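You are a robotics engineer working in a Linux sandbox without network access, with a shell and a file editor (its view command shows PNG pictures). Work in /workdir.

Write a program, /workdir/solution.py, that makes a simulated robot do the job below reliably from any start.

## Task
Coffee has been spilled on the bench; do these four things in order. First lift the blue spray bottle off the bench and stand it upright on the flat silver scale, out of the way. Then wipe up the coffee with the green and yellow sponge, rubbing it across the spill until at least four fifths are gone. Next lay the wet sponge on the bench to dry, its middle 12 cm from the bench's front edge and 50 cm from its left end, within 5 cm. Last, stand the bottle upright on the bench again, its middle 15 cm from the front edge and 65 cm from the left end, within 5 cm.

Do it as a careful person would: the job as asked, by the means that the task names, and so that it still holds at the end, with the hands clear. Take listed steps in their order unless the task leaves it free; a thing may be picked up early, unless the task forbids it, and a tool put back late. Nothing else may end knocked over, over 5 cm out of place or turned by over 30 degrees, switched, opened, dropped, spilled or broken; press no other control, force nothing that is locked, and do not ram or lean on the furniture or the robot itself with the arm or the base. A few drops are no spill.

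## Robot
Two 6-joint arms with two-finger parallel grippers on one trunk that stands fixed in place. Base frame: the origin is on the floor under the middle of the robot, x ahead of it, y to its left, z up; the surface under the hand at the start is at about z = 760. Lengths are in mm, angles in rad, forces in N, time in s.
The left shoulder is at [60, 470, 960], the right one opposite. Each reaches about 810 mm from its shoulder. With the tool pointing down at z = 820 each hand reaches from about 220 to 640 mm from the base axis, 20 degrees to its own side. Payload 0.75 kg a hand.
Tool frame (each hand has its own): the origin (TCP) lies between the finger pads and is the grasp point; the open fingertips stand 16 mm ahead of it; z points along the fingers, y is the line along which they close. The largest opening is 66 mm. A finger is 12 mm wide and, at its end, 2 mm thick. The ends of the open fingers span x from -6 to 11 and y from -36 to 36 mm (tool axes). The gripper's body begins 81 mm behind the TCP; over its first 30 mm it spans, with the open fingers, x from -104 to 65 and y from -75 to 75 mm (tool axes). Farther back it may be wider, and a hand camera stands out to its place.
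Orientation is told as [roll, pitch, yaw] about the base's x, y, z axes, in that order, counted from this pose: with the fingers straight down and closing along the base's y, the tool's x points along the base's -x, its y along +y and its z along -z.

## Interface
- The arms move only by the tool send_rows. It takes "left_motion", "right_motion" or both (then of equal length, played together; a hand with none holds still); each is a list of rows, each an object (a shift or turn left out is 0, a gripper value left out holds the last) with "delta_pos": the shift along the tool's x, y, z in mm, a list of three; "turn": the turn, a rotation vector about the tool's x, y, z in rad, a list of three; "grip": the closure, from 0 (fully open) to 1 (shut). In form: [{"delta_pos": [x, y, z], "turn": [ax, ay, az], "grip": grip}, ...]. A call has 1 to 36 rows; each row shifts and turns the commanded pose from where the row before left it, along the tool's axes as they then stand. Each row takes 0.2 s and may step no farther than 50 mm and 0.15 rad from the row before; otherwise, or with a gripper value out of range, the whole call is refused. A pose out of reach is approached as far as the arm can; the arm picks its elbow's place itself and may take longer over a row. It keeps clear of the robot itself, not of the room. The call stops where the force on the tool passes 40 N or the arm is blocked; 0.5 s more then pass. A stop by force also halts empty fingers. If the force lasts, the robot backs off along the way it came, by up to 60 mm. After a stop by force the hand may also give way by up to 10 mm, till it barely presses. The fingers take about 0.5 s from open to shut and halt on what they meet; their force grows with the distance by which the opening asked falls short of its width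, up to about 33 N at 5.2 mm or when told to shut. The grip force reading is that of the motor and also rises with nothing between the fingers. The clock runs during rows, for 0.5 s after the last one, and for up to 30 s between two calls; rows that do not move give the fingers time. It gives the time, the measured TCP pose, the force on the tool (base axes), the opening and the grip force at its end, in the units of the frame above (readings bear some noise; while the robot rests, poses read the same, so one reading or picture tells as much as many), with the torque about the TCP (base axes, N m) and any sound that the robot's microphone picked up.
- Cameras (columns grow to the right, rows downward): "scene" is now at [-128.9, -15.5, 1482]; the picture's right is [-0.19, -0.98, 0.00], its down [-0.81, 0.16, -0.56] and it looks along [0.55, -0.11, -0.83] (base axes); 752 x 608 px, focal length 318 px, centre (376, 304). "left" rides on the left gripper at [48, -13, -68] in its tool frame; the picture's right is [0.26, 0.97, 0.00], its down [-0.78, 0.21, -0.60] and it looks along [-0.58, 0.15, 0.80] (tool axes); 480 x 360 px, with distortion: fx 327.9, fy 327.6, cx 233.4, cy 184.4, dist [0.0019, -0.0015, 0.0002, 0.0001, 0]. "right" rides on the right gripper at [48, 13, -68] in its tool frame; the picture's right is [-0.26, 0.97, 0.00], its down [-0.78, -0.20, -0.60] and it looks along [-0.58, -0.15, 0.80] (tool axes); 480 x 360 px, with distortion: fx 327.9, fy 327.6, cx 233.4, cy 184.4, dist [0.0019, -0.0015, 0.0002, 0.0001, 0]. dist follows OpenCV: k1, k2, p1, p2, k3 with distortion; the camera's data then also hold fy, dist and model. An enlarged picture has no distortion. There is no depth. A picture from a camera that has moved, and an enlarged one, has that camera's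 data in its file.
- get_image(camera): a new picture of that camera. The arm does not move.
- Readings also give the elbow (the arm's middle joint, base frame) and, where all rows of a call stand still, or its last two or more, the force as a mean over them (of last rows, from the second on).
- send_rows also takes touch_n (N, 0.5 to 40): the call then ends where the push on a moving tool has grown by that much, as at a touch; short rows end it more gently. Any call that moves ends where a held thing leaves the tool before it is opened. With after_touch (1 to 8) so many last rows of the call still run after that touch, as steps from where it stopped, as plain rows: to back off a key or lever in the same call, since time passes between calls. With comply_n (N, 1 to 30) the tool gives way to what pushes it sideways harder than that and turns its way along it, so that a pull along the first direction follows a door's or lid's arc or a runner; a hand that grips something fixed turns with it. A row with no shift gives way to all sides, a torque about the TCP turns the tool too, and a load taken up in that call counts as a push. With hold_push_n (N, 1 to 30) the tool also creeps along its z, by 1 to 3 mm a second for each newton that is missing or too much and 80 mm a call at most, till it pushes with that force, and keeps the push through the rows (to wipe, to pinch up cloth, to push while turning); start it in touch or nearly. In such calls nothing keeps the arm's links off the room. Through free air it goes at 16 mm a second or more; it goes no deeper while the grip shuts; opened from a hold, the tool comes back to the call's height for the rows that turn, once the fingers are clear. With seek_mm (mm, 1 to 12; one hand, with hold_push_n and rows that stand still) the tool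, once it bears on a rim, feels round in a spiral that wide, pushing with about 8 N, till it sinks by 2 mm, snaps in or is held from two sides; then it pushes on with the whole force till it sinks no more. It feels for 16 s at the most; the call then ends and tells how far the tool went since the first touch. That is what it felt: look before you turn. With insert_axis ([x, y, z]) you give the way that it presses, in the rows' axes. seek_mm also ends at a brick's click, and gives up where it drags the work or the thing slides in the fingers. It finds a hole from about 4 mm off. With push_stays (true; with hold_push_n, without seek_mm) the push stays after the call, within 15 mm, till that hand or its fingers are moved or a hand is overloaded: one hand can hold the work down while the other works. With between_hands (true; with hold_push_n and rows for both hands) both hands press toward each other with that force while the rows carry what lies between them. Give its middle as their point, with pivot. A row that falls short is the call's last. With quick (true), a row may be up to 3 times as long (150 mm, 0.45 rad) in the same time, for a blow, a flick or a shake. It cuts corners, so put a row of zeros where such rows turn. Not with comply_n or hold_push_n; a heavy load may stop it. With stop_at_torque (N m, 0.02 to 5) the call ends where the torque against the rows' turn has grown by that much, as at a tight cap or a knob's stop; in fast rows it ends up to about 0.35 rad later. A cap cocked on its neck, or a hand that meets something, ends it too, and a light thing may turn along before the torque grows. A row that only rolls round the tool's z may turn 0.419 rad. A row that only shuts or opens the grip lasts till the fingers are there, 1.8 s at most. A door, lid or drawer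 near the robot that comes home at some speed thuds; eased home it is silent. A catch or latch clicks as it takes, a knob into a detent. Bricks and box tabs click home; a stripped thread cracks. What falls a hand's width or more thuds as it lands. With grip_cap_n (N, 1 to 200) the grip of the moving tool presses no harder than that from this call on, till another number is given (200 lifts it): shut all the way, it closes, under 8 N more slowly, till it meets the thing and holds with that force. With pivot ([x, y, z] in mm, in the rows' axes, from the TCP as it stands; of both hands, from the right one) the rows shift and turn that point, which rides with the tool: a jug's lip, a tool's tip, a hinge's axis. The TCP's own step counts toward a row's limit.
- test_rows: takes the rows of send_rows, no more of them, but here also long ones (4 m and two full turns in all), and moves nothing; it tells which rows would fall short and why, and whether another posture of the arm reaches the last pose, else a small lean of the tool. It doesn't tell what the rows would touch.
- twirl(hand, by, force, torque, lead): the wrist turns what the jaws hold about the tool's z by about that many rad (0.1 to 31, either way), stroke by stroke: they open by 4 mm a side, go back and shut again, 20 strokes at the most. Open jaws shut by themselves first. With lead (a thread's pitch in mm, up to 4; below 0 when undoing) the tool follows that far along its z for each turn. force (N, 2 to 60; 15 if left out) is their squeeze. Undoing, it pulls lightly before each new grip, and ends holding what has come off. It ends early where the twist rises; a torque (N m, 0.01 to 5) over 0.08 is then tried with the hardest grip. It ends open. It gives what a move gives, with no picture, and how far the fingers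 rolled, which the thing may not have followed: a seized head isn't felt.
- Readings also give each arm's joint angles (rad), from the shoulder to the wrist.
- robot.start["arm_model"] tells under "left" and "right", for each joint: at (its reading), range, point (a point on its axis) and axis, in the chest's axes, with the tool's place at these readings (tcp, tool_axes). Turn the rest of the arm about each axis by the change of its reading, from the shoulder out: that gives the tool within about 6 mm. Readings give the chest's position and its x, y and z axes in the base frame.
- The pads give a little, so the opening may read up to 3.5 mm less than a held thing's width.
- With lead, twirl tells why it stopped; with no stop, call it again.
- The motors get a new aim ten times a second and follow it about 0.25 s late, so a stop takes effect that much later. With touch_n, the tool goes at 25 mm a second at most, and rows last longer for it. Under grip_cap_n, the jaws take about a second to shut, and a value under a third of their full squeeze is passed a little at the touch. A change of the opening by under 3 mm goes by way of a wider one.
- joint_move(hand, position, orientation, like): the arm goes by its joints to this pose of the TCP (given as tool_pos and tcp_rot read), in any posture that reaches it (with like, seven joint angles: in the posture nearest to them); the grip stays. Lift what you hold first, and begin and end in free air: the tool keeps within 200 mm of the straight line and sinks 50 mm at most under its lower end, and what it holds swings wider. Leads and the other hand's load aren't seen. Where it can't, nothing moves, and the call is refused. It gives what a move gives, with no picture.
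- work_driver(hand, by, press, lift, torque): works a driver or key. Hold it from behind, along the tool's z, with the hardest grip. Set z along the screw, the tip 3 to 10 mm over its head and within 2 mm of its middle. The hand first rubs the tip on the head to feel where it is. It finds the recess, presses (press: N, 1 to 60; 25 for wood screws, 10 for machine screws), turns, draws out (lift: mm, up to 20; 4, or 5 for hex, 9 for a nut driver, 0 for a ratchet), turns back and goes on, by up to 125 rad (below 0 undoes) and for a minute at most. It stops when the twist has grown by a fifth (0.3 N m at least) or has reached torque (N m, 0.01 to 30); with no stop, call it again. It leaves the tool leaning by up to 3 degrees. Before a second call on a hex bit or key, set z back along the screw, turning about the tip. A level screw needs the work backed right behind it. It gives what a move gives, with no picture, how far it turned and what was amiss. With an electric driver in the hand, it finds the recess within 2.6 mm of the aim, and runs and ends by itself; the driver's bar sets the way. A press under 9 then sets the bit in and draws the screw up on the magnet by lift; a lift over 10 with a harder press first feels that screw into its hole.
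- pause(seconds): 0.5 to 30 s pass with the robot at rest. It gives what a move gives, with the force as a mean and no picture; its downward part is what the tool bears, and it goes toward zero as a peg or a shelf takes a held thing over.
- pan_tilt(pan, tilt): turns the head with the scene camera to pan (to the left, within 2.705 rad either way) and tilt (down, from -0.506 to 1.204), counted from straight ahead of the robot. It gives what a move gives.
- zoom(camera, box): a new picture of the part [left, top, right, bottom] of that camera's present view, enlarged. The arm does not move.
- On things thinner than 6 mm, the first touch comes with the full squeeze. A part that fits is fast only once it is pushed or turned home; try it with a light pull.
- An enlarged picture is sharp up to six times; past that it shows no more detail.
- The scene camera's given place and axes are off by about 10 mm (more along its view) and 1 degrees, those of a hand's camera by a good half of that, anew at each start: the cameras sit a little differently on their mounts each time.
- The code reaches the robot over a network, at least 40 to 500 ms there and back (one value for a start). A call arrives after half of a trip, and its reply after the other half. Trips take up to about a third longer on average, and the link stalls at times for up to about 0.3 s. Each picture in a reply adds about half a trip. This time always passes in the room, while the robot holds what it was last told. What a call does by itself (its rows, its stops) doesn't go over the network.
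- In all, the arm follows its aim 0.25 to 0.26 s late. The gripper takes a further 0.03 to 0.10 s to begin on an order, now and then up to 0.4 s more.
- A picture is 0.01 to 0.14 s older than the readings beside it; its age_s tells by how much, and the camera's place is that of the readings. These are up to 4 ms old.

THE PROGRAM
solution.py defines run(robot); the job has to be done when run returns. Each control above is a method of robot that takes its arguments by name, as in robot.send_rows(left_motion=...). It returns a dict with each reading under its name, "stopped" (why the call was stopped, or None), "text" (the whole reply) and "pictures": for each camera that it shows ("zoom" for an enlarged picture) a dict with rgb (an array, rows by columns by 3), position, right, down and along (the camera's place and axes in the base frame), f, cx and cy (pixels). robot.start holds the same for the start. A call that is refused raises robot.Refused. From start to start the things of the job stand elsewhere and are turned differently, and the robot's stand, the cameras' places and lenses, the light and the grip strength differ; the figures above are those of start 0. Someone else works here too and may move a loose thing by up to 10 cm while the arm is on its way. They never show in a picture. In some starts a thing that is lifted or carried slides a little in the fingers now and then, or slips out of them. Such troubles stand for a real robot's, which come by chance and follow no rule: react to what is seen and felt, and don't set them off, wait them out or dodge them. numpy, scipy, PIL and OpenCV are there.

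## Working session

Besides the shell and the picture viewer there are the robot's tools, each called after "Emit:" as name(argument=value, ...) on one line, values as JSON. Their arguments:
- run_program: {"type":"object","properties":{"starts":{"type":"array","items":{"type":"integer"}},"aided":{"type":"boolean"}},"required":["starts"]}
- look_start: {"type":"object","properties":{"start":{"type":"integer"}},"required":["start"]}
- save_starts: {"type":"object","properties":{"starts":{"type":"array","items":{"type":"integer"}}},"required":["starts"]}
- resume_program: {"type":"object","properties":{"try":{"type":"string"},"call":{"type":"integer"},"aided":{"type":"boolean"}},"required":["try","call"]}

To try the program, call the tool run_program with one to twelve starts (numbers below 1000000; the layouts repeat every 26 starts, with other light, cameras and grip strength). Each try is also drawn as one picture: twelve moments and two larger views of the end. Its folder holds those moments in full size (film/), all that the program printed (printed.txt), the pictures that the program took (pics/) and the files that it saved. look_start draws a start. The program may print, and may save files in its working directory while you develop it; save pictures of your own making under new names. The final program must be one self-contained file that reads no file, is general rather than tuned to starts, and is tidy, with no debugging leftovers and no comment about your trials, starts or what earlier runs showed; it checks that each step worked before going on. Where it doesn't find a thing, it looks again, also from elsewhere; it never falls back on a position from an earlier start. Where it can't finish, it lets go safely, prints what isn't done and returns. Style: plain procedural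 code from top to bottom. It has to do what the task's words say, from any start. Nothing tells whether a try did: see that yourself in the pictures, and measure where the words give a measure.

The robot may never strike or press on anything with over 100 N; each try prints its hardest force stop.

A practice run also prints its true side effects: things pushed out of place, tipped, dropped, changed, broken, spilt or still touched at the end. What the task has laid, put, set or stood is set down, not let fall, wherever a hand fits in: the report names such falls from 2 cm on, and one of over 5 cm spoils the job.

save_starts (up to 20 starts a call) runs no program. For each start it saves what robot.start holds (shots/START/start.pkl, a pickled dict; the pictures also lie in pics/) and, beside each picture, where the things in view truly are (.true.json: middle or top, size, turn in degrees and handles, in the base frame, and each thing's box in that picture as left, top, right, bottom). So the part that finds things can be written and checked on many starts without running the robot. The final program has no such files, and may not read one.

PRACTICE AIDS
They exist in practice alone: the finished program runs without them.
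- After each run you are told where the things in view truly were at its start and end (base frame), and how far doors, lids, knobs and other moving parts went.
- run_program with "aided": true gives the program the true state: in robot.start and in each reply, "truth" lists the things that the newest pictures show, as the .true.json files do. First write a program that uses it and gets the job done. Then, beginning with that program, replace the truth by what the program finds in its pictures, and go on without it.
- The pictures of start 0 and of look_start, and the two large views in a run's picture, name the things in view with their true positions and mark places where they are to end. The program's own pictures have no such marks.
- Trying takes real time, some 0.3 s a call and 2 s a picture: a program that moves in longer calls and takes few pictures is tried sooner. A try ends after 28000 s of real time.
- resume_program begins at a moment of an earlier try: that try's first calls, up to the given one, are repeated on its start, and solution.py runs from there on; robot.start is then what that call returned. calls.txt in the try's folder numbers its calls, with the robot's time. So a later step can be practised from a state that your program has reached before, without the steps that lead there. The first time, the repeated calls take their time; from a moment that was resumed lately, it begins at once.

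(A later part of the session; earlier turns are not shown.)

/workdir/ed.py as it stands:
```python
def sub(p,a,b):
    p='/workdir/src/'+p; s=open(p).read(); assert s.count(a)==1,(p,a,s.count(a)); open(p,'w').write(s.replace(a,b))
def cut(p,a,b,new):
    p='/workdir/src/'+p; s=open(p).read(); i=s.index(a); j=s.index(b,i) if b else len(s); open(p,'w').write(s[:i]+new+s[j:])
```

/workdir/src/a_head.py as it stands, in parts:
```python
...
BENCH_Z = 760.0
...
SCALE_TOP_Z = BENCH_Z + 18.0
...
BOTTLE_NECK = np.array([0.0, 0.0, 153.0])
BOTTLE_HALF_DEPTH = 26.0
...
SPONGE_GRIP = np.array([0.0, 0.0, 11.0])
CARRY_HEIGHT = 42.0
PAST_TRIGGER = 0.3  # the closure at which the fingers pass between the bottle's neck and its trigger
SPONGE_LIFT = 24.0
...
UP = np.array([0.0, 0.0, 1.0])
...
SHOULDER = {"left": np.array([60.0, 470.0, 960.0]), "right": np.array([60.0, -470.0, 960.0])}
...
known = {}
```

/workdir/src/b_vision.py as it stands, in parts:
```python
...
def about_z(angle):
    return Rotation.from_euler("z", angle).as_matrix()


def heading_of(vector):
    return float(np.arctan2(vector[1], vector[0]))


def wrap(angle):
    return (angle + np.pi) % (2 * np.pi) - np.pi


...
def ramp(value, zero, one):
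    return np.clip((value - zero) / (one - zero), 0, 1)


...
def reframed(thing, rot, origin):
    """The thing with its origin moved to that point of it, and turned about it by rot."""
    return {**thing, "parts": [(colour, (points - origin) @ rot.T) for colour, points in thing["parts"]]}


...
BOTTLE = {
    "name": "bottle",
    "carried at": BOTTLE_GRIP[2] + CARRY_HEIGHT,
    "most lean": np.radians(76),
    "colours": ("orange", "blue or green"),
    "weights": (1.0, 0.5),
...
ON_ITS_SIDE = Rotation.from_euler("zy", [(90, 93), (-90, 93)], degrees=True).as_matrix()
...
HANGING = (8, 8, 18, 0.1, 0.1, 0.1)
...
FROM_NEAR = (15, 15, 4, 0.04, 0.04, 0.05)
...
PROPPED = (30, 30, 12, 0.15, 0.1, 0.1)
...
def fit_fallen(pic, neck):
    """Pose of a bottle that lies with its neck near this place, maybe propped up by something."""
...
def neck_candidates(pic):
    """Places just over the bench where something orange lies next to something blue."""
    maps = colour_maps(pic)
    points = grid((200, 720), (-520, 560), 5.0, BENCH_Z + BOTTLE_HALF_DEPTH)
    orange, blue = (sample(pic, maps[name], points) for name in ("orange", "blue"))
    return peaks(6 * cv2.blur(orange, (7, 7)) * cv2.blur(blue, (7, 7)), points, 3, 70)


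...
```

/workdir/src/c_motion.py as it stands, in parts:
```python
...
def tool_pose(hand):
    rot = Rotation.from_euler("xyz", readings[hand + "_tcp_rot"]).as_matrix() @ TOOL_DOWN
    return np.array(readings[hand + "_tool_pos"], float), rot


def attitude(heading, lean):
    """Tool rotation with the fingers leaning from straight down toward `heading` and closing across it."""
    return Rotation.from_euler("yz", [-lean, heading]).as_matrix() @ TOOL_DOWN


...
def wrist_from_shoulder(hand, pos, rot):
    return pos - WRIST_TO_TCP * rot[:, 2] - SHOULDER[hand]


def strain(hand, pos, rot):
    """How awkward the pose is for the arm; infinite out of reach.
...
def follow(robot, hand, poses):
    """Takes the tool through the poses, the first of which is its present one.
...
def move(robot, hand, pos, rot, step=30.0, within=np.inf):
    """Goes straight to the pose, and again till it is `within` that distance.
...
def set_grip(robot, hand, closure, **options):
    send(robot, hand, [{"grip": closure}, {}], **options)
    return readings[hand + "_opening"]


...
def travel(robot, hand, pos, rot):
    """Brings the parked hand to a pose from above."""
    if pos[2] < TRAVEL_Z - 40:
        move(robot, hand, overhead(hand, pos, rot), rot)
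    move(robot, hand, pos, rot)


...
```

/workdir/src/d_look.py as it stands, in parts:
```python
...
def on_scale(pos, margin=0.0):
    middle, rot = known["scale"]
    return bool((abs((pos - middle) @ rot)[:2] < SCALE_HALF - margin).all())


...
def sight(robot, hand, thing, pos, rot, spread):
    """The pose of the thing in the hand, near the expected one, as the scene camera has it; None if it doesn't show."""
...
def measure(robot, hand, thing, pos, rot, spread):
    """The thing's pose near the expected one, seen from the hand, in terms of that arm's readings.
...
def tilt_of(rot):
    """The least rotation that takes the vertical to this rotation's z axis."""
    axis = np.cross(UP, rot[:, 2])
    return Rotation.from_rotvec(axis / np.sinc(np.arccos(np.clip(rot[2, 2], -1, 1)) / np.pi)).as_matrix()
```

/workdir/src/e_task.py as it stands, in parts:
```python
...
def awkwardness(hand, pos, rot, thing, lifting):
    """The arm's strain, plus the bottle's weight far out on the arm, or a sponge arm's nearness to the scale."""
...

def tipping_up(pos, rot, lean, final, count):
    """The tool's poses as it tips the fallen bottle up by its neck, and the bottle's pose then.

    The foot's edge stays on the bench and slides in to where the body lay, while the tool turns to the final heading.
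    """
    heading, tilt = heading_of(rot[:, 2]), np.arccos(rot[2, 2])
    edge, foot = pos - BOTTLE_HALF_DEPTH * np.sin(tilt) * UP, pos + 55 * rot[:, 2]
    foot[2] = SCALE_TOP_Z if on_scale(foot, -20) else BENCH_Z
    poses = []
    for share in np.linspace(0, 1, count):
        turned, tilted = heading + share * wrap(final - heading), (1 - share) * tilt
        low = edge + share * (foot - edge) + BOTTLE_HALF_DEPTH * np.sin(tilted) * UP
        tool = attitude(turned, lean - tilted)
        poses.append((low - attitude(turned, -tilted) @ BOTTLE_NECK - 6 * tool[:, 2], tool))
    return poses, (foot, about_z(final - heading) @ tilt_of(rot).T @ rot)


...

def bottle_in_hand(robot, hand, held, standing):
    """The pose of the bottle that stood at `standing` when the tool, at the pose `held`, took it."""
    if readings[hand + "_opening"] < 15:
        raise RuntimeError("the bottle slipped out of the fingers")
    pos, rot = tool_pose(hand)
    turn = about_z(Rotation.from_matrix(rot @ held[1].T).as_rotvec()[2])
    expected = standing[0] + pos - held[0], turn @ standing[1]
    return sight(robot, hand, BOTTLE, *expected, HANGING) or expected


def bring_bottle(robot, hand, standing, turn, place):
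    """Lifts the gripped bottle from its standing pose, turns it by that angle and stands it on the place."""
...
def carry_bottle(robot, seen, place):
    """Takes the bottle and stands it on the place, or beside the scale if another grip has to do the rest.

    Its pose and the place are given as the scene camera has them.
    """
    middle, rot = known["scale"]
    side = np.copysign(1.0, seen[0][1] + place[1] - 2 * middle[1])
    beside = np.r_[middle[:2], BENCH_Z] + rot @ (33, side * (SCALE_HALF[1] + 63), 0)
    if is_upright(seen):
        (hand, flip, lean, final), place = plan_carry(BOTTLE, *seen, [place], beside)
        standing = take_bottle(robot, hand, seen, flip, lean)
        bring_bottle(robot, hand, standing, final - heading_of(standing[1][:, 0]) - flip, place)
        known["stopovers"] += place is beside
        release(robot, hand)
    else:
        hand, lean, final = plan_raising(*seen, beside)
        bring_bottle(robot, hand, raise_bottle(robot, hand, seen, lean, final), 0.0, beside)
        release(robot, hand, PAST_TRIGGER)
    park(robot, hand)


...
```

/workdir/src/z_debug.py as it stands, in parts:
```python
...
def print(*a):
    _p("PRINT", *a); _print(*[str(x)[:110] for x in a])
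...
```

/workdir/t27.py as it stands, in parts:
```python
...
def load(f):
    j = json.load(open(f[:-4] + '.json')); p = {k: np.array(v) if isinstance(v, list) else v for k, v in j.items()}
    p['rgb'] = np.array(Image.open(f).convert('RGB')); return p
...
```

```bash
cd /workdir && cat src/y_resume.py src/y_drop.py src/z_debug.py build.sh lg.sh; ./lg.sh 050_start61 | head -120; ls runs | tail -20
```

```text
# ======== practice harness: goes on from a fallen bottle
def _state(robot):
    robot.get_image(camera="scene"); t = _truth["glass cleaner bottle"]; _p("STATE", t["centre"], "tilt", t["tilt"]); _print("STATE", t["centre"], "tilt", t["tilt"]); return t
def _run(robot):
    readings.update(robot.start); known.clear()
    arms = robot.start.get("arm_model") or _pk.load(open("/workdir/shots/0/start.pkl", "rb"))["arm_model"]
    known.update({"arms": arms, "head mount": np.zeros(6), "biases": [np.zeros(3)]})
    complete(robot, survey); known["scale"] = find_scale(robot); known.update(grip=None, failed=[], stopovers=0)
    for n in range(3):
        try: bottle_to_bench(robot)
        except RuntimeError as e: print(e); known["failed"].append(known["grip"]); let_go(robot)
        if _state(robot)["tilt"] < 5: return


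# ======== practice harness: lets the bottle go near the scale's edge
_rng = np.random.default_rng(); _armed = [False]; _send = send
def send(robot, hand, rows, **options):
    shift = sum(np.linalg.norm(r.get("delta_pos", [0])) for r in rows)
    if _armed[0] and "rest" in known and shift > 110:
        pos, rot = tool_pose(hand); ys = []
        for r in rows:
            pos = pos + rot @ r["delta_pos"]; rot = rot @ Rotation.from_rotvec(r["turn"]).as_matrix(); ys.append(pos[1])
        edge = known["scale"][0][1] + 85 + _rng.uniform(-15, 40)
        k = min(int(np.argmin(abs(np.array(ys) - edge))) + 1, len(rows) - 1)
        rows = [dict(r) for r in rows[:k + 1]]; rows[k]["grip"] = 0.5; _armed[0] = False
        _send(robot, hand, rows)
        _p("DROP at", tool_pose(hand)[0], "edge", known["scale"][0][1] + 85)
        raise RuntimeError("dropped")
    return _send(robot, hand, rows, **options)
def _state(robot):
    robot.pause(seconds=1.0); robot.get_image(camera="scene"); t = _truth["glass cleaner bottle"]; _p("STATE", t); return t
def _run(robot):
    readings.update(robot.start); known.clear(); known.update({"arms": robot.start["arm_model"], "head mount": np.zeros(6), "biases": [np.zeros(3)]})
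    complete(robot, survey)
    for n in range(5):
        step = (bottle_to_scale, bottle_to_bench)[n % 2]
        known.update(grip=None, failed=[], stopovers=0); _armed[0] = True
        try: step(robot)
        except RuntimeError as e: let_go(robot)
        _armed[0] = False
        t = _state(robot)
        if t["tilt"] > 5:
            for pic in scene_pictures(robot):
                close = zoom_on(robot, np.array(t["centre"]), 190)
                _pk.dump(dict(pic=pic, close=close, truth=dict(_truth), scale=known["scale"], bench=known["bench"], calls=_calls[0]), open("fallen.pkl", "wb")); return
        if not complete(robot, step): return


# ======== debug tail
import pickle as _pk, time as _time, traceback as _tb
np.set_printoptions(precision=1, suppress=True, linewidth=200)
_log = open("log.txt", "w"); _fits = []; _truth = {}; _calls = [0]
def _p(*a):
    _print(f"[{readings.get('clock', 0):6.1f} c{_calls[0]}]", *a, file=_log, flush=True)
_print = print
def print(*a):
    _p("PRINT", *a); _print(*[str(x)[:110] for x in a])
def _fmt(v):
    if isinstance(v, np.ndarray) and v.shape == (3, 3): return f"<yaw {np.degrees(heading_of(v[:, 0])):.1f} z {np.degrees(v[:2, 2])}>"
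    if isinstance(v, np.ndarray) and v.ndim == 2: return f"<{len(v)} mean {v.mean(axis=0) if len(v) else 0}>"
    if isinstance(v, (tuple, list)): return "(" + ", ".join(_fmt(x) for x in v) + ")"
    if isinstance(v, float): return f"{v:.2f}"
    if isinstance(v, dict): return "{..}"
    return str(v)
def _wrap(name, extra=None):
    if name not in globals(): return
    f = globals()[name]
    def g(*a, **k):
        try: r = f(*a, **k)
        except Exception as e:
            _p(name, "RAISED", repr(e), _keep(a, k, None) if name in ("measure", "find_bottle", "find_sponge") and _last[0] else ""); raise
        x = extra(a, k, r) if extra else ""
        if x is not None: _p(name, "" if r is None else "-> " + _fmt(r), x)
        return r
    globals()[name] = g
def _meas(a, k, r):
    if r is None: return ""
    pos, rot = tool_pose(a[1])
    return f"d {r[0] - a[3]} in tool {(r[0] + (206 if a[2] is BOTTLE else 32) * UP - pos) @ rot}"
_agreement = agreement; _last = [None]; _lastargs = [None]
def agreement(pic, thing, pos, rot):
    r = _agreement(pic, thing, pos, rot); _last[0] = (pic, thing, pos, rot, r); return r
_refine = refine
def refine(pic, thing, pos, rot, spread, *a):
    _lastargs[0] = (pos, rot, spread); return _refine(pic, thing, pos, rot, spread, *a)
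def _keep(a, k, r):
    pic, thing, pos, rot, q = _last[0]
    im = np.ascontiguousarray(pic["rgb"][:, :, ::-1])
    if "unhidden" in pic: im[..., 2] = np.maximum(im[..., 2], 70 * (1 - pic["unhidden"]))
    for c, o in outlines(pic, thing, pos, rot): cv2.polylines(im, [np.round(o * 16).astype(np.int32)], True, (255, 0, 255), 1, cv2.LINE_AA, 4)
    n = len(_fits); cv2.imwrite(f"fit_{n:02d}.jpg", im); _fits.append(0)
    t = _truth.get("glass cleaner bottle" if thing["name"] == "bottle" else "bench sponge"); e = ""
    _pk.dump(dict(pic={x: y for x, y in pic.items() if x != "colours"}, thing=thing["name"], args=_lastargs[0], fit=(pos, rot), truth=t, readings={x: y for x, y in readings.items() if x not in ("pictures", "truth", "text")}), open(f"fit_{n:02d}.pkl", "wb"))
    if r is not None and isinstance(r[0], dict): r = r[1]
    if t and r is not None: e = f"err {r[0] + (r[1] @ (8.5, 0, 112.5) if thing is BOTTLE and 'unhidden' not in pic else 8.5 * r[1][:, 0] + 112.5 * UP if thing is BOTTLE else 16 * UP) - t['centre']}" + (f" tilt {t['tilt']}" if t.get("tilt") else "")
    return f"fit{n} q {np.round(q * 100)} {e}"
for _n in ("head_mount", "find_bench", "find_scale", "plan_carry", "plan_raising", "find_spill", "coffee_left", "lower_till_borne", "let_go"): _wrap(_n)
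def _moved(a, k, r):
    pos, rot = tool_pose(a[1]); return f"{a[1][0]} at {pos} err {pos - a[2]} rot {np.degrees(Rotation.from_matrix(rot @ a[3].T).magnitude()):.1f} w {np.linalg.norm(wrist_from_shoulder(a[1], pos, rot)):.0f} F {np.round(readings[a[1] + '_wrist_force'])} op {readings[a[1] + '_opening']}"
_wrap("sponge_clings", lambda a, k, r: _keep(a, k, None) + " truth " + str(_truth.get("bench sponge", {}).get("centre")))
_wrap("send", lambda a, k, r: None)
_wrap("set_grip", lambda a, k, r: f"{tool_pose(a[1])[0]} {readings[a[1] + '_finger_force']}"); _wrap("move", _moved); _wrap("measure", lambda a, k, r: _meas(a, k, r) + " " + _keep(a, k, r)); _wrap("find_bottle", _keep); _wrap("find_sponge", _keep)
_wrap("scale_outline"); _wrap("sight", lambda a, k, r: ("" if r is None else f"d {r[0] - a[3]} ") + _keep(a, k, r))
_follow = follow; _jlog = []
def follow(robot, hand, poses):
    j0, l0 = present_joints(hand), known.get(hand + " lead", 0 * JOINT_LAG); path = [j0]
    for pose in poses: path.append(joints_for(hand, pose, path[-1]))
    _follow(robot, hand, poses)
    if len(poses) == 36 and readings[hand + "_opening"] < 40: _p("follow", tool_pose(hand)[0], "err", tool_pose(hand)[0] - poses[-1][0], readings[hand + "_wrist_force"], readings[hand + "_opening"])
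    _jlog.append(dict(lag=JOINT_LAG, hand=hand, path=np.array(path), lead=l0, end=present_joints(hand), pose=poses[-1], got=tool_pose(hand), opening=readings[hand + "_opening"], force=readings[hand + "_wrist_force"], call=_calls[0], J=forward(hand, path[-1])[2]))
    _pk.dump(_jlog, open("joints.pkl", "wb"))
class _Spy:
    def __init__(s, r): s.r = r
    def __getattr__(s, n):
        v = getattr(s.r, n)
        if n in ("start", "Refused"): return v
        def g(**k):
            _calls[0] += 1
            r = v(**k)
            for t in r.get("truth") or []: _truth[t["name"]] = t
            return r
        return g
_run = run
def run(robot):
    try: _run(_Spy(robot))
    except Exception: _p(_tb.format_exc()); _print("CRASH")
#!/bin/sh
cd /workdir; cat src/a_head.py src/b_vision.py src/c_motion.py src/d_look.py src/e_task.py > solution.py
[ "$1" = final ] || cat src/z_debug.py >> solution.py
python3 -c "import ast;ast.parse(open('solution.py').read())"
#!/bin/sh
sed 's/RuntimeError//; s/ \+/ /g; s/\[ /[/g; s/\. / /g; s/\.\]/]/g; s/ \]/]/g; s/stopped in row/row/; s/the force on the tool passed its limit/FORCE/; s/ z \[0 0\]//; s/-0\b\([^.]\)/0\1/g; s/; the commanded pose.*//; s/(the readings are.*//' /workdir/runs/$1/log.txt | grep -v "find_bench" | cut -c1-175
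[210.9 c7] head_mount -> [5.4 8.4 0.4 0 0 0] 
[213.1 c10] scale_outline -> ([357.5 -197.5 778], 0.00, 0.98) 
[213.1 c10] find_scale -> ([357.5 -197.5 778], <yaw 0.0>) 
[213.1 c17] find_bottle -> ([295 -39.1 789], <yaw 176.2 z [3.8 57.1]>) fit0 q [79 73] err [-3 -1.4 4.1] tilt 95
[213.1 c17] plan_raising -> (left, 1.22, -0.26) 
[228.5 c18] move l at [236 186.4 1045.1] err [1.5 -0.2 -4.9] rot 1.0 w 390 F [-5 8 -2] op 66.0
[231.2 c19] move l at [301.9 76.8 934.2] err [-0.8 0.9 -1.1] rot 0.6 w 437 F [-9 12 1] op 66.0
[231.2 c20] measure -> ([312.1 115.4 778.1], <yaw -5.5 z [-3 2.2]>) d [6.9 2 -6.9] in tool [-81 -7.8 101.9] fit1 q [79 74] err [15.1 40.4 12.1] tilt 95
[235.2 c21] move l at [310.5 109.7 839.8] err [-1.5 -3 0.4] rot 0.5 w 390 F [1 -3 6] op 66.0
[235.2 c22] measure -> ([305.1 111.9 777.2], <yaw -6.2 z [-3.5 2.5]>) d [-7.1 -3.6 -0.9] in tool [-13.1 5.4 27.8] fit2 q [79 81] err [8.1 36.9 11.2] tilt 95
[237.5 c23] set_grip -> 45.90 [310 110 839.1] 0.1
[239.8 c24] move l at [307.4 125.8 813.5] err [1.4 0 1] rot 0.2 w 372 F [2 -2 6] op 45.9
[242.4 c25] move l at [305 114.4 783.4] err [-0.2 0.3 0.6] rot 0.2 w 377 F [-6 8 6] op 45.9
[243.8 c26] set_grip -> 30.40 [305 113.5 783.4] 32.4
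[246.3 c27] send RAISED ('the left arm was stopped: row 9 (left hand): the held thing left the tool
[246.3 c27] PRINT the left arm was stopped: row 9 (left hand): the held thing left the tool
[247.8 c28] set_grip -> 65.70 [352.1 107.3 820.8] 0.0
[251.2 c29] move l at [326.3 41.9 827.9] err [1.5 1.2 4.1] rot 0.3 w 502 F [-10 17 0] op 65.7
[253.2 c30] move l at [324.5 41.4 858.7] err [-0.3 0.7 -4.1] rot 0.5 w 507 F [0 2 -9] op 65.7
[256.4 c31] move l at [350 106.3 864] err [-2.1 -1 1.2] rot 0.5 w 473 F [13 -16 -4] op 65.7
[256.4 c32] sponge_clings -> False fit3 q [89 0] truth [413.0, 83.0, 776.0]
[258.6 c33] set_grip -> 65.70 [349.9 106.6 864.2] 0.1
[260.5 c34] move l at [353.4 110 925.7] err [1.1 0.1 -0.4] rot 0.2 w 490 F [0 -1 -9] op 65.7
[263.7 c35] move l at [347 118 1050.9] err [-0.1 0.2 0.9] rot 0.3 w 535 F [0 0 -9] op 65.7
[271.0 c36] move l at [308.4 451.1 1071.6] err [-1.6 1.1 1.6] rot 1.0 w 399 F [13 -1 5] op 65.7
[271.0 c36] let_go 
[271.0 c37] STATE [308.0, 79.0, 782.0] tilt 95
[271.0 c43] find_bottle -> ([299.4 -34.3 787.3], <yaw 172.5 z [7.5 56.8]>) fit4 q [82 73] err [-2.2 -0.6 3.1] tilt 95
[271.0 c43] plan_raising -> (left, 1.40, 0.00) 
[282.1 c44] move l at [233.5 182.7 1045.2] err [-0.1 0.4 -4.8] rot 1.2 w 418 F [-6 11 -5] op 65.7
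[284.9 c45] move l at [310.3 53.8 925] err [-0.8 0 -0.3] rot 0.6 w 485 F [-10 14 -1] op 65.7
[284.9 c46] measure -> ([329.8 124 779.7], <yaw -5.3 z [-2 4.9]>) d [10.3 6.7 -4.7] in tool [-92.2 -11.3 97.6] fit5 q [87 74] err [21.8 45 13.7] tilt 95
[289.4 c47] move l at [328.7 108.2 840.3] err [0.8 -2.2 0.8] rot 0.6 w 430 F [0 -2 7] op 65.7
[289.4 c48] measure -> ([322.7 117.2 778.5], <yaw -5.9 z [-2 5]>) d [-7.1 -6.8 -1.2] in tool [-14 7.1 27.6] fit6 q [86 82] err [14.7 38.2 12.5] tilt 95
[291.5 c49] set_grip -> 46.50 [329 109.5 839.5] 0.1
[293.9 c50] move l at [323.6 123.4 816.5] err [0 -1 0.7] rot 0.2 w 412 F [0 -2 6] op 46.5
[296.5 c51] move l at [323.3 118.9 784.8] err [0.5 0.6 0.4] rot 0.6 w 413 F [-8 10 6] op 46.5
[297.8 c52] set_grip -> 31.70 [323.5 118 784.9] 32.7
[305.7 c53] follow [304.2 19.6 916.2] err [0.3 -0.5 2.2] [3.8, -16.4, -5.5] 31.7
[305.7 c54] sight -> ([301.8 25.3 759.7], <yaw 90.0 z [-0.1 0.3]>) d [-4.8 5 -0.3] fit7 q [56 48] err [-6.2 -22.2 2.1] tilt 27
[307.6 c55] move l at [303.3 22.9 915.5] err [-0.9 3.3 -12.7] rot 1.7 w 452 F [2 -12 -14] op 31.4
[309.7 c56] move l at [304 19.5 954.8] err [-0.2 -0.1 -3.7] rot 0.5 w 455 F [1 -1 -15] op 31.4
[309.7 c57] sight -> ([301.2 24.8 793.9], <yaw 90.2 z [-0.1 0.4]>) d [-0.4 -0.4 -4.4] fit8 q [65 44] err [-6.8 -22.7 -0.7] tilt 26
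[313.3 c58] move l at [391.5 -56.1 961.8] err [-1.4 -0.9 3.3] rot 0.7 w 544 F [-8 24 -2] op 31.4
[313.3 c59] sight -> ([390.3 -50.2 798.2], <yaw 90.5 z [-0.9 1.4]>) d [1.2 0.2 -7.1] fit9 q [85 60] err [-6.8 -20.7 1.5] tilt 27
[315.8 c60] move l at [392.4 -61.4 931.3] err [0.6 -1 -0.5] rot 0.2 w 549 F [-6 25 0] op 31.4
[317.1 c61] move l at [392.3 -63 928.1] err [-0.1 -1.6 1.8] rot 0.6 w 549 F [-2 9 0] op 31.4
[318.2 c62] move l at [392.5 -61 923.3] err [0.1 0.4 0.2] rot 0.2 w 549 F [-2 13 0] op 31.4
[319.4 c63] move l at [392.5 -61 922.9] err [0.1 0.4 4.6] rot 0.2 w 549 F [-4 12 3] op 31.4
[320.6 c64] move l at [392.5 -62.7 922.8] err [0.1 -1.3 4.9] rot 1.0 w 549 F [-4 11 4] op 31.4
[321.8 c65] move l at [397.3 -60.3 920.9] err [4.9 1.1 3.1] rot 1.3 w 548 F [6 -17 6] op 31.4
[323.0 c66] move l at [394.8 -60.8 920.2] err [2.4 0.6 4.3] rot 0.7 w 549 F [1 16 8] op 31.4
[323.0 c66] lower_till_borne 
[324.3 c67] set_grip -> 46.50 [388.8 -61.9 910.8] 0.1
[326.7 c68] move l at [314.8 -61.6 932.3] err [-1 0.9 -4.5] rot 0.6 w 537 F [3 -19 -7] op 46.5
[328.1 c69] set_grip -> 65.30 [314.5 -60.9 933.2] 0.1
[331.3 c70] move l at [306.5 -43 1049.3] err [0.6 -0.1 -0.7] rot 0.4 w 531 F [1 0 -8] op 65.3
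[342.3 c72] move l at [310.3 451.9 1067.8] err [0.3 1.9 -2.2] rot 2.1 w 398 F [-10 0 -8] op 65.3
[342.3 c73] STATE [479.0, -25.0, 795.0] tilt 85
[342.3 c79] find_bottle -> ([372.7 -32.9 782.1], <yaw 90.1 z [57.2 0]>) fit10 q [85 66] err [6.1 0.7 -7.9] tilt 85
[342.3 c79] plan_raising RAISED ('neither arm reaches the fallen bottle') 
[342.3 c79] PRINT neither arm reaches the fallen bottle
[342.3 c79] let_go 
[342.3 c80] STATE [479.0, -25.0, 795.0] tilt 85
044_start82
044_start83
044_start84
044_start85
044_start86
044_start87
045_start52
045_start54
045_start56
045_start59
045_start61
045_start62
045_start64
045_start65
046_start62
047_start85
048_start56
049_start64
050_start61
051_start65
```

```bash
cd /workdir && cat t53.py t27.py | head -80; ls runs/045_*/fallen.pkl runs/04[4-9]*/fallen.pkl runs/05*/fallen.pkl 2>/dev/null
```

```text
from t27 import *
import time
ims = []
for f in sorted(glob.glob(sys.argv[1])):
    d = pickle.load(open(f, 'rb')); pic, close, t = d['pic'], d['close'], d['truth']['glass cleaner bottle']
    pic.pop('colours', 0); close.pop('colours', 0)
    c = neck_candidates(pic); t0 = time.time()
    pos, rot = fit_fallen(close, c[0]); t0 = time.time() - t0
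    st = [np.round(100 * agreement(close, BOTTLE, *fit_level(close, BOTTLE, p))).tolist() for p in bottle_candidates(pic)]
    print(f.split('/')[1], [p[:2].tolist() for p in c], 'neck', pos + rot @ BOTTLE_NECK, 'err', pos + rot @ (8.5, 0, 112.5) - t['centre'], f"tilt {np.degrees(np.arccos(rot[2, 2])):.0f}/{t['tilt']}", np.round(100 * agreement(close, BOTTLE, pos, rot)), f'{t0:.1f}s', st)
    im = np.ascontiguousarray(close['rgb'][:, :, ::-1])
    for _, o in outlines(close, BOTTLE, pos, rot): cv2.polylines(im, [np.round(o * 16).astype(np.int32)], True, (255, 0, 255), 1, cv2.LINE_AA, 4)
    ims.append(cv2.resize(im, (330, 330), interpolation=cv2.INTER_AREA))
while len(ims) % 4: ims.append(0 * ims[0])
cv2.imwrite('/tmp/a.png', np.vstack([np.hstack(ims[i:i + 4]) for i in range(0, len(ims), 4)]))
import json, glob, pickle, sys
from PIL import Image
exec(''.join(open(f'/workdir/src/{n}.py').read() for n in ('a_head','b_vision','c_motion','d_look','e_task')))
np.set_printoptions(precision=1, suppress=True, linewidth=200)
def load(f):
    j = json.load(open(f[:-4] + '.json')); p = {k: np.array(v) if isinstance(v, list) else v for k, v in j.items()}
    p['rgb'] = np.array(Image.open(f).convert('RGB')); return p
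if __name__ == '__main__':
    for run in ('019_start1', '016_start0', '017_start19'):
        scenes = sorted(glob.glob(f'runs/{run}/pics/*_scene.png'))
        pic = load(scenes[-3]); cands = sponge_candidates(pic)
        print(run, [c[:2].tolist() for c in cands])
        n = int(scenes[-3].split('/')[-1][:3])
        close = load(f'runs/{run}/pics/{n + 1:03d}_zoom.png')
        for c in cands[:2]:
            for shape in (SPONGE, SPONGE_ON_EDGE):
                px = project(close, c)
                if (px < 0).any() or (px > close['rgb'].shape[1::-1]).any(): src = pic
                else: src = close
                pose = fit_standing(src, shape, c)
                print('   ', c[:2], src is close, shape is SPONGE, pose[0], round(np.degrees(heading_of(pose[1][:, 0]))), np.round(100 * agreement(src, shape, *pose)))
    ranks = []
    for f in sorted(glob.glob('runs/*/fit_*.pkl')):
        pass
    for n in range(26):
        st = pickle.load(open(f'shots/{n}/start.pkl', 'rb')); pic = st['pictures']['scene']
        tr = json.load(open(glob.glob(f'shots/{n}/pics/*scene.true.json')[0]))
        tr = tr if isinstance(tr, list) else tr.get('things', tr)
        sp = [t for t in tr if t['name'] == 'bench sponge']
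        if not sp: ranks.append('-'); continue
        d = [np.linalg.norm(c[:2] - sp[0]['centre'][:2]) for c in sponge_candidates(pic)]
        ranks.append(int(np.argmin(d)) if min(d) < 45 else 'x')
    print(ranks)
runs/045_start52/fallen.pkl
runs/045_start52/fallen.pkl
runs/045_start56/fallen.pkl
runs/045_start56/fallen.pkl
runs/045_start59/fallen.pkl
runs/045_start59/fallen.pkl
runs/045_start61/fallen.pkl
runs/045_start61/fallen.pkl
runs/045_start62/fallen.pkl
runs/045_start62/fallen.pkl
runs/045_start64/fallen.pkl
runs/045_start64/fallen.pkl
runs/045_start65/fallen.pkl
runs/045_start65/fallen.pkl
```

```bash
cd /workdir && ls runs/050_start61 runs/050_start61/film | head -60; python3 -c "
import cv2, numpy as np
ims=[cv2.resize(cv2.imread(f'runs/050_start61/fit_{n:02d}.jpg'),(420,360)) for n in (1,2,5,6,7,9)]
cv2.imwrite('/tmp/a.png', np.vstack([np.hstack(ims[:3]),np.hstack(ims[3:])]))"
```

```text
runs/050_start61:
calls.txt
film
film.png
fit_00.jpg
fit_00.pkl
fit_01.jpg
fit_01.pkl
fit_02.jpg
fit_02.pkl
fit_03.jpg
fit_03.pkl
fit_04.jpg
fit_04.pkl
fit_05.jpg
fit_05.pkl
fit_06.jpg
fit_06.pkl
fit_07.jpg
fit_07.pkl
fit_08.jpg
fit_08.pkl
fit_09.jpg
fit_09.pkl
fit_10.jpg
fit_10.pkl
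joints.pkl
log.txt
pics
printed.txt
solution.py

runs/050_start61/film:
00_0s.png
01_26s.png
02_66s.png
03_95s.png
04_120s.png
05_151s.png
06_205s.png
07_211s.png
08_229s.png
09_271s.png
10_343s.png
11_348s.png
```

View /tmp/a.png

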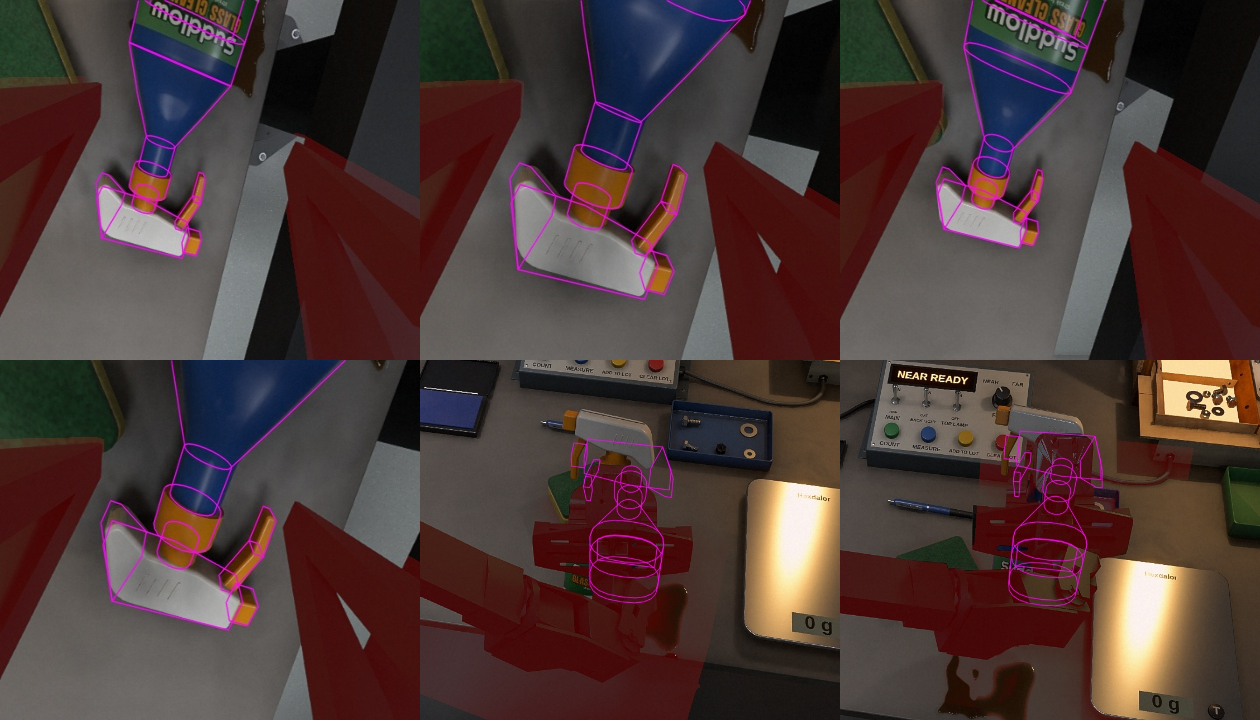

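```bash
cd /workdir && for r in 046_start62 047_start85 048_start56 049_start64 051_start65; do echo == $r; ./lg.sh $r | grep -E "find_scale|find_bottle|plan_rais|set_grip|follow|sight|STATE" | head -16; done; python3 -c "
import pickle
s=pickle.load(open('shots/0/start.pkl','rb')); print(s['arm_model']['left']['range'], s['arm_model']['right']['range'])"
```

```text
== 046_start62
[177.5 c10] find_scale -> ([407.5 -147.5 778], <yaw 0.0>) 
[177.5 c16] find_bottle -> ([365.1 -4.5 790.6], <yaw -178.9 z [-1.1 57.2]>) fit0 q [78 77] err [-4.5 -2.3 4] tilt 95
[177.5 c16] plan_raising -> (left, 1.22, 0.00) 
[196.3 c22] set_grip -> 46.40 [367.6 153.9 840.8] 0.0
[202.0 c25] set_grip -> 28.10 [368.4 158.2 784.6] 20.8
[209.6 c26] follow [367.2 56.7 918.2] err [2.9 -1.4 3.1] [4.3, -14.3, -4.4] 28.1
[209.6 c27] sight -> ([363.1 42.1 759.8], <yaw 90.5 z [0 -0.1]>) d [-1.1 -8.3 -0.2] fit3 q [89 91] err [5 1.6 -0.7] tilt 2
[212.8 c30] sight -> ([361.4 43 797.9], <yaw 90.5 z [0.3 -0.3]>) d [-0.9 -0.3 -0.4] fit4 q [90 91] err [3.4 0.5 -2.5] tilt 2
[215.0 c32] sight -> ([438 1.3 804], <yaw 90.3 z [0.4 -0.1]>) d [-1.3 -0.4 -0.3] fit5 q [93 75] err [1.9 -0.2 -3.4] tilt 2
[223.1 c39] set_grip -> 45.70 [447.2 8.4 910] 0.1
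[226.1 c41] set_grip -> 65.90 [382.2 9.6 946] 0.1
[233.0 c44] STATE [437.0, 1.0, 872.0] tilt 0
== 047_start85
[179.5 c10] find_scale -> ([357.8 -296.7 778], <yaw 2.0>) 
[179.5 c16] find_bottle -> ([352.4 -168 791.1], <yaw 166.1 z [13.5 55.6]>) fit0 q [76 69] err [4.7 -1.8 -8.3] tilt 88
[179.5 c16] plan_raising RAISED ('neither arm reaches the fallen bottle') 
[179.5 c17] STATE [366.0, -55.0, 794.0] tilt 88
[179.5 c23] find_bottle -> ([353.3 -167.4 788.6], <yaw 165.9 z [13.7 55.6]>) fit1 q [77 69] err [6 -1.2 -10.6] tilt 88
[179.5 c23] plan_raising RAISED ('neither arm reaches the fallen bottle') 
[179.5 c24] STATE [366.0, -55.0, 794.0] tilt 88
[179.5 c30] find_bottle -> ([353 -167.9 790.2], <yaw 166.1 z [13.5 55.6]>) fit2 q [76 69] err [5.3 -1.7 -9.2] tilt 88
[179.5 c30] plan_raising RAISED ('neither arm reaches the fallen bottle') 
[179.5 c31] STATE [366.0, -55.0, 794.0] tilt 88
== 048_start56
[101.0 c10] find_scale -> ([357.5 -197.5 778], <yaw 0.0>) 
[101.0 c16] find_bottle -> ([450 -154.2 796], <yaw 72.8 z [54.6 -16.6]>) fit0 q [82 53] err [10.7 -0.7 -11.3] tilt 96
[101.0 c16] plan_raising RAISED ('neither arm reaches the fallen bottle') 
[101.0 c17] STATE [549.0, -178.0, 798.0] tilt 96
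[101.0 c23] find_bottle -> ([449.2 -154 797.1], <yaw 72.8 z [54.6 -16.6]>) fit1 q [82 53] err [9.9 -0.5 -10.6] tilt 96
[101.0 c23] plan_raising RAISED ('neither arm reaches the fallen bottle') 
[101.0 c24] STATE [549.0, -178.0, 798.0] tilt 96
[101.0 c30] find_bottle -> ([449.2 -154 797], <yaw 72.7 z [54.6 -16.6]>) fit2 q [82 53] err [9.9 -0.5 -10.7] tilt 96
[101.0 c30] plan_raising RAISED ('neither arm reaches the fallen bottle') 
[101.0 c31] STATE [549.0, -178.0, 798.0] tilt 96
== 049_start64
[91.0 c10] find_scale -> ([357.5 -297.5 778], <yaw 0.0>) 
[91.0 c16] find_bottle -> ([435.8 -135.2 794.4], <yaw -25.8 z [24.9 51.5]>) fit0 q [86 86] err [-5.7 0.2 4.7] tilt 94
[91.0 c16] plan_raising RAISED ('neither arm reaches the fallen bottle') 
[91.0 c17] STATE [498.0, -38.0, 783.0] tilt 94
[91.0 c23] find_bottle -> ([436.1 -135.3 794.1], <yaw -25.8 z [24.9 51.5]>) fit1 q [86 85] err [-5.4 0.1 4.4] tilt 94
[91.0 c23] plan_raising RAISED ('neither arm reaches the fallen bottle') 
[91.0 c24] STATE [498.0, -38.0, 783.0] tilt 94
[91.0 c30] find_bottle -> ([436.3 -135.2 793.6], <yaw -25.8 z [24.9 51.5]>) fit2 q [86 85] err [-5.1 0.2 4] tilt 94
[91.0 c30] plan_raising RAISED ('neither arm reaches the fallen bottle') 
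[91.0 c31] STATE [498.0, -38.0, 783.0] tilt 94
== 051_start65
[442.6 c10] find_scale -> ([360 -150 778], <yaw 0.0>) 
[442.6 c17] find_bottle -> ([328.1 16.4 777.3], <yaw -15.3 z [15.2 55.1]>) fit0 q [80 82] err [8.1 0.4 -10.6] tilt 85
[442.6 c17] plan_raising -> (left, 1.05, 0.00) 
[466.9 c23] set_grip -> 46.40 [365.6 172.3 850] 0.1
[475.6 c28] set_grip -> 29.00 [363.8 170.7 792.9] 24.9
[483.6 c29] follow [330.6 76.4 911.3] err [-0.9 1.8 -4.7] [4.4, -15.4, -3.2] 29.0
[483.6 c30] sight -> ([344.9 83 760.3], <yaw -88.4 z [0.3 0.1]>) d [2.2 13.7 0.3] fit3 q [96 83] err [23.2 -0.5 -1.2] tilt 18
[487.7 c33] sight -> ([342.6 86.6 792.9], <yaw -89.0 z [0.3 -1.2]>) d [-1.5 3.9 -6.5] fit4 q [95 85] err [8.7 1.1 -3.8] tilt 4
[490.7 c35] sight -> ([392.3 0 797.8], <yaw -89.3 z [-0.3 -0.4]>) d [0.3 1.7 -7.7] fit5 q [92 9] err [11.4 -1.5 -3.8] tilt 3
[502.1 c43] set_grip -> 45.80 [377.7 -4.8 907.1] 0.0
[505.6 c45] set_grip -> 65.90 [321.2 -4.8 947.1] 0.1
[513.0 c48] STATE [379.0, -7.0, 872.0] tilt 0
[[-3.05433, 3.05433], [-1.81514, 1.22173], [0.0, 0.0], [0.03491, 3.10669], [-3.05433, 3.05433], [-1.8326, 2.19911], [-3.05433, 3.05433]] [[-3.05433, 3.05433], [-1.81514, 1.22173], [0.0, 0.0], [0.03491, 3.10669], [-3.05433, 3.05433], [-1.8326, 2.19911], [-3.05433, 3.05433]]
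```

```bash
cd /workdir && cat > t54.py <<'E'
from t27 import *
cases = []
for f in sorted(glob.glob('runs/045_*/fallen.pkl')):
    d = pickle.load(open(f, 'rb')); pic, close = d['pic'], d['close']
    pic.pop('colours', 0); close.pop('colours', 0)
    pos, rot = fit_fallen(close, neck_candidates(pic)[0])
    cases.append((f.split('/')[1], pos, rot, d['scale'], d['bench']))
for r in ('047_start85',):
    d = pickle.load(open(f'runs/{r}/fit_00.pkl', 'rb')); cases.append((r, *d['fit'], None, None))
for c in cases: print(c[0], 'foot', c[1], 'heading', round(np.degrees(heading_of(c[2][:, 2]))), 'tilt', round(np.degrees(np.arccos(c[2][2, 2]))), 'scale', c[3] and c[3][0], c[4] and c[4][0])
pickle.dump(cases, open('cases.pkl', 'wb'))
E
python3 t54.py
```

```text
045_start52 foot [ 449.1 -146.9  793.7] heading 74 tilt 94 scale [ 357.9 -299.2  778. ] [221. 547. 760.]
045_start56 foot [ 447.9 -153.8  797.8] heading -17 tilt 95 scale [ 357.5 -197.5  778. ] [221. 651. 760.]
045_start59 foot [439.7 -17.3 781.7] heading -152 tilt 90 scale [ 360.4 -299.1  778. ] [221. 547. 760.]
045_start61 foot [357.8 101.3 792.8] heading -132 tilt 94 scale [ 357.5 -197.5  778. ] [221. 651. 760.]
045_start62 foot [364.1  -4.6 791.2] heading 91 tilt 92 scale [ 405.6 -147.5  778. ] [264.4 697.  760. ]
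045_start64 foot [ 435.6 -135.6  794.2] heading 64 tilt 93 scale [ 357.5 -297.5  778. ] [219. 549. 760.]
045_start65 foot [419.1 145.2 787.3] heading -146 tilt 91 scale [ 360.  -152.5  778. ] [221. 697. 760.]
047_start85 foot [ 352.4 -168.   791.1] heading 76 tilt 93 scale None None
```

```bash
cd /workdir && cp -r src /tmp/src_ctx10_a && cat ed.py && python3 - <<'E'
from ed import *
cut('e_task.py', 'def tipping_up(', 'def bottle_in_hand(', '''def tipping_up(pos, rot, drag, lean, final, count):
    """The tool's poses as it tips the fallen bottle up by its neck, and the bottle's pose then.

    It first drags the foot clear of whatever it fell from. Then it raises the bottle about the foot's edge,
    turning to the final heading, and lifts it off just before it is upright.
    """
    heading, tilt = heading_of(rot[:, 2]), np.arccos(rot[2, 2])
    edge = pos - attitude(heading, -tilt) @ (BOTTLE_HALF_DEPTH, 0, 0)
    hinge = edge + drag * rot[:, 2]
    hinge[2] = SCALE_TOP_Z if on_scale(hinge) else BENCH_Z
    poses = []
    for share in np.linspace(0, 1, count):
        turned = heading + ramp(share, 0.3, 1) * wrap(final - heading)
        tilted = np.interp(share, (0, 0.3, 1), (tilt, 1.25, 0))
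        body, tool = attitude(turned, -tilted), attitude(turned, lean - tilted)
        foot = edge + ramp(share, 0, 0.3) * (hinge - edge) + body @ (BOTTLE_HALF_DEPTH, 0, 0)
        foot += 24 * ramp(share, 0.75, 1) * UP
        poses.append((foot - body @ BOTTLE_NECK - tool @ NECK_IN_TOOL, tool))
    return poses, (foot, about_z(final - heading) @ tilt_of(rot).T @ rot)


def plan_raising(pos, rot, place):
    """The easiest way to tip the fallen bottle up and take it to the place: hand, drag, lean and final heading."""
    best = (np.inf,)
    leans, finals = np.radians((65, 80, 92, 104)), np.radians(np.arange(-120, 121, 15))
    for drag, lean, final in itertools.product((40, 85, 130), leans, finals):
        poses, (foot, _) = tipping_up(pos, rot, drag, lean, final, 11)
        poses.append((poses[-1][0] + place - foot + CARRY_HEIGHT * UP, poses[-1][1]))
        effort = drag / 100 + abs(lean - np.pi / 2) + 0.3 * abs(wrap(final - heading_of(rot[:, 2])))
        for hand in SHOULDER:
            worst = max(awkwardness(hand, *pose, BOTTLE, True) for pose in poses)
            best = min(best, (worst + effort + known["failed"].count((hand, lean)), hand, drag, lean, final))
    if best[0] == np.inf:
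        raise RuntimeError("neither arm reaches the fallen bottle")
    known["grip"] = best[1], best[3]
    return best[1:]


def raise_bottle(robot, hand, seen, plan):
    """Grips the fallen bottle's neck and tips it up; gives the bottle's pose as the scene camera then has it."""
    ((tcp, tool), _), upright = tipping_up(*seen, *plan, 2)
    shape, neck = reframed(BOTTLE, seen[1], BOTTLE_NECK), seen[0] + seen[1] @ BOTTLE_NECK
    travel(robot, hand, tcp + tool @ (90, 0, -120), tool)
    pos, rot = measure(robot, hand, shape, neck, np.eye(3), PROPPED)
    move(robot, hand, tcp + pos - neck + tool @ (25, 0, -50), tool, 15.0)
    pos, rot = measure(robot, hand, shape, pos, rot, FROM_NEAR)
    poses, _ = tipping_up(seen[0] + pos - neck, seen[1], *plan, 54)
    set_grip(robot, hand, PAST_TRIGGER)
    for short in (32, 0):
        move(robot, hand, poses[0][0] - short * tool[:, 2], tool, 6.0, within=3.0)
    if not 20 < set_grip(robot, hand, 1.0, grip_cap_n=200) < 35:
        raise RuntimeError("the fingers missed the bottle's neck")
    known["rest"] = tool_pose(hand)[0]
    follow(robot, hand, [tool_pose(hand)] + poses[1:])
    known["rest"] = tool_pose(hand)[0]
    return sight(robot, hand, BOTTLE, *upright, HANGING) or upright


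''')
sub('e_task.py', '''        hand, lean, final = plan_raising(*seen, beside)
        bring_bottle(robot, hand, raise_bottle(robot, hand, seen, lean, final), 0.0, beside)''', '''        hand, *plan = plan_raising(*seen, beside)
        bring_bottle(robot, hand, raise_bottle(robot, hand, seen, plan), 0.0, beside)''')
sub('a_head.py', 'CARRY_HEIGHT = 42.0\n', 'NECK_IN_TOOL = np.array([2.0, 0.0, 4.0])  # where the neck of a fallen bottle is held\nCARRY_HEIGHT = 42.0\n')
E
cat > t55.py <<'E'
from t27 import *
import time
from multiprocessing import Pool
def lying(foot, heading, side=0):
    return np.array(foot, float), about_z(np.radians(heading)) @ ON_ITS_SIDE[side]
def one(a):
    off, foot, h = a
    known['scale'] = np.array([360.0 + off[0], -300 + off[1], 778]), np.eye(3); known['failed'] = []
    beside = np.array([393.0 + off[0], -152 + off[1], 760])
    pos, rot = lying((foot[0] + off[0], foot[1] + off[1], 789), h)
    try: hand, drag, lean, final = plan_raising(pos, rot, beside)
    except RuntimeError: return '      --        '
    poses, _ = tipping_up(pos, rot, drag, lean, final, 11)
    w = max(np.linalg.norm(wrist_from_shoulder(hand, *p)) for p in poses); s = max(strain(hand, *p) for p in poses)
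    return f'{hand[0]}{drag:3d}/{np.degrees(lean):3.0f}/{np.degrees(final):4.0f} {w:3.0f}'
if __name__ == '__main__':
    hs = (0, 40, 65, 90, 115, 140, 180, -130)
    print(' ' * 22, *[f'{h:16d}' for h in hs])
    with Pool(8) as p:
        for off in ((0, 0), (0, 50), (0, 100), (0, 150), (50, 150), (0, 200)):
            for foot in ((340, -180), (400, -180)):
                t = time.time(); print(f'{str(off):9s} {str(foot):12s}', *p.map(one, [(off, foot, h) for h in hs]), sep=' |', end=' '); print(f'{time.time() - t:.1f}')
E
nproc; python3 t55.py
```

```text
def sub(p,a,b):
    p='/workdir/src/'+p; s=open(p).read(); assert s.count(a)==1,(p,a,s.count(a)); open(p,'w').write(s.replace(a,b))
def cut(p,a,b,new):
    p='/workdir/src/'+p; s=open(p).read(); i=s.index(a); j=s.index(b,i) if b else len(s); open(p,'w').write(s[:i]+new+s[j:])
2
                                      0               40               65               90              115              140              180             -130
(0, 0)    (340, -180)  |r 40/ 92/ -45 526 |r 85/104/ -45 540 |r 40/ 92/ 120 556 |r 40/ 92/ 120 529 |r 40/ 80/ 120 511 |r 40/ 65/ 120 459 |r 40/ 65/ 120 404 |r 40/ 80/ -60 480 0.8
(0, 0)    (400, -180)  |r 40/104/ -45 541 |r 40/104/ -15 563 |r 40/104/ 120 555 |r 40/104/ 120 530 |r 40/ 80/ 120 537 |r 40/ 65/ 120 475 |r 40/ 65/ 120 451 |r130/ 65/ -60 414 0.8
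(0, 50)   (340, -180)  |r 40/104/ -30 522 |r 40/104/ -30 555 |r 40/104/ 120 554 |r 40/104/ 120 535 |r 40/ 92/ 120 529 |r 40/ 65/ 120 509 |r 40/ 65/ 120 437 |r 40/ 92/ -45 504 0.8
(0, 50)   (400, -180)  |r 40/104/ -15 569 |r 40/104/  30 597 |r 40/104/  75 591 |r 40/104/ 105 569 |r 40/104/ 120 532 |r 40/ 80/ 120 505 |r 40/ 65/ 120 479 |r 40/ 65/ -60 539 0.8
(0, 100)  (340, -180)  |r 40/104/ -15 556 |r 40/104/  30 593 |l130/ 92/   0 557 |l130/ 65/ -15 520 |r 40/104/ 120 547 |r 40/ 80/ 120 534 |r 40/ 65/ 120 474 |r 40/ 65/ -45 533 0.9
(0, 100)  (400, -180)  |      --         |      --         |l130/ 92/ -30 589 |l130/ 80/ -15 556 |r 40/104/ 120 575 |r 40/ 92/ 120 539 |r 40/ 65/ 120 513 |r 40/ 92/ -30 555 0.8
(0, 150)  (340, -180)  |r 40/104/   0 592 |l 85/104/  15 565 |l 85/ 80/   0 539 |l 85/ 65/   0 522 |r 40/104/ 120 592 |r 40/104/ 120 549 |r 40/ 65/ 105 516 |r130/ 65/ 120 436 0.9
(0, 150)  (400, -180)  |      --         |      --         |l130/ 92/   0 556 |l130/ 65/   0 518 |l130/ 65/  15 515 |r 40/104/ 120 573 |r 85/ 80/ 120 523 |r 40/ 65/ -30 577 0.8
(50, 150) (340, -180)  |      --         |l 40/104/  15 598 |l130/ 80/   0 551 |l130/ 65/   0 511 |l130/ 65/  15 511 |r 40/104/ 120 569 |r 40/ 80/ 105 539 |r 40/ 65/ 120 549 0.8
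(50, 150) (400, -180)  |      --         |      --         |l130/ 92/   0 591 |l130/ 80/   0 552 |l130/ 65/  15 541 |l130/ 65/-105 534 |r130/ 65/ 105 526 |r 40/ 92/   0 598 0.8
(0, 200)  (340, -180)  |      --         |l 40/ 92/  15 532 |l 40/ 80/  15 527 |l 40/ 65/  15 526 |l130/ 65/  30 466 |l130/ 65/-120 438 |l 40/ 80/-120 523 |l 40/104/-120 577 0.8
(0, 200)  (400, -180)  |      --         |l 40/104/  30 570 |l 85/ 92/  15 538 |l 85/ 65/  15 520 |l130/ 65/  30 490 |l130/ 65/-120 473 |l 85/ 80/-120 531 |r 40/ 65/ 105 585 0.8
```

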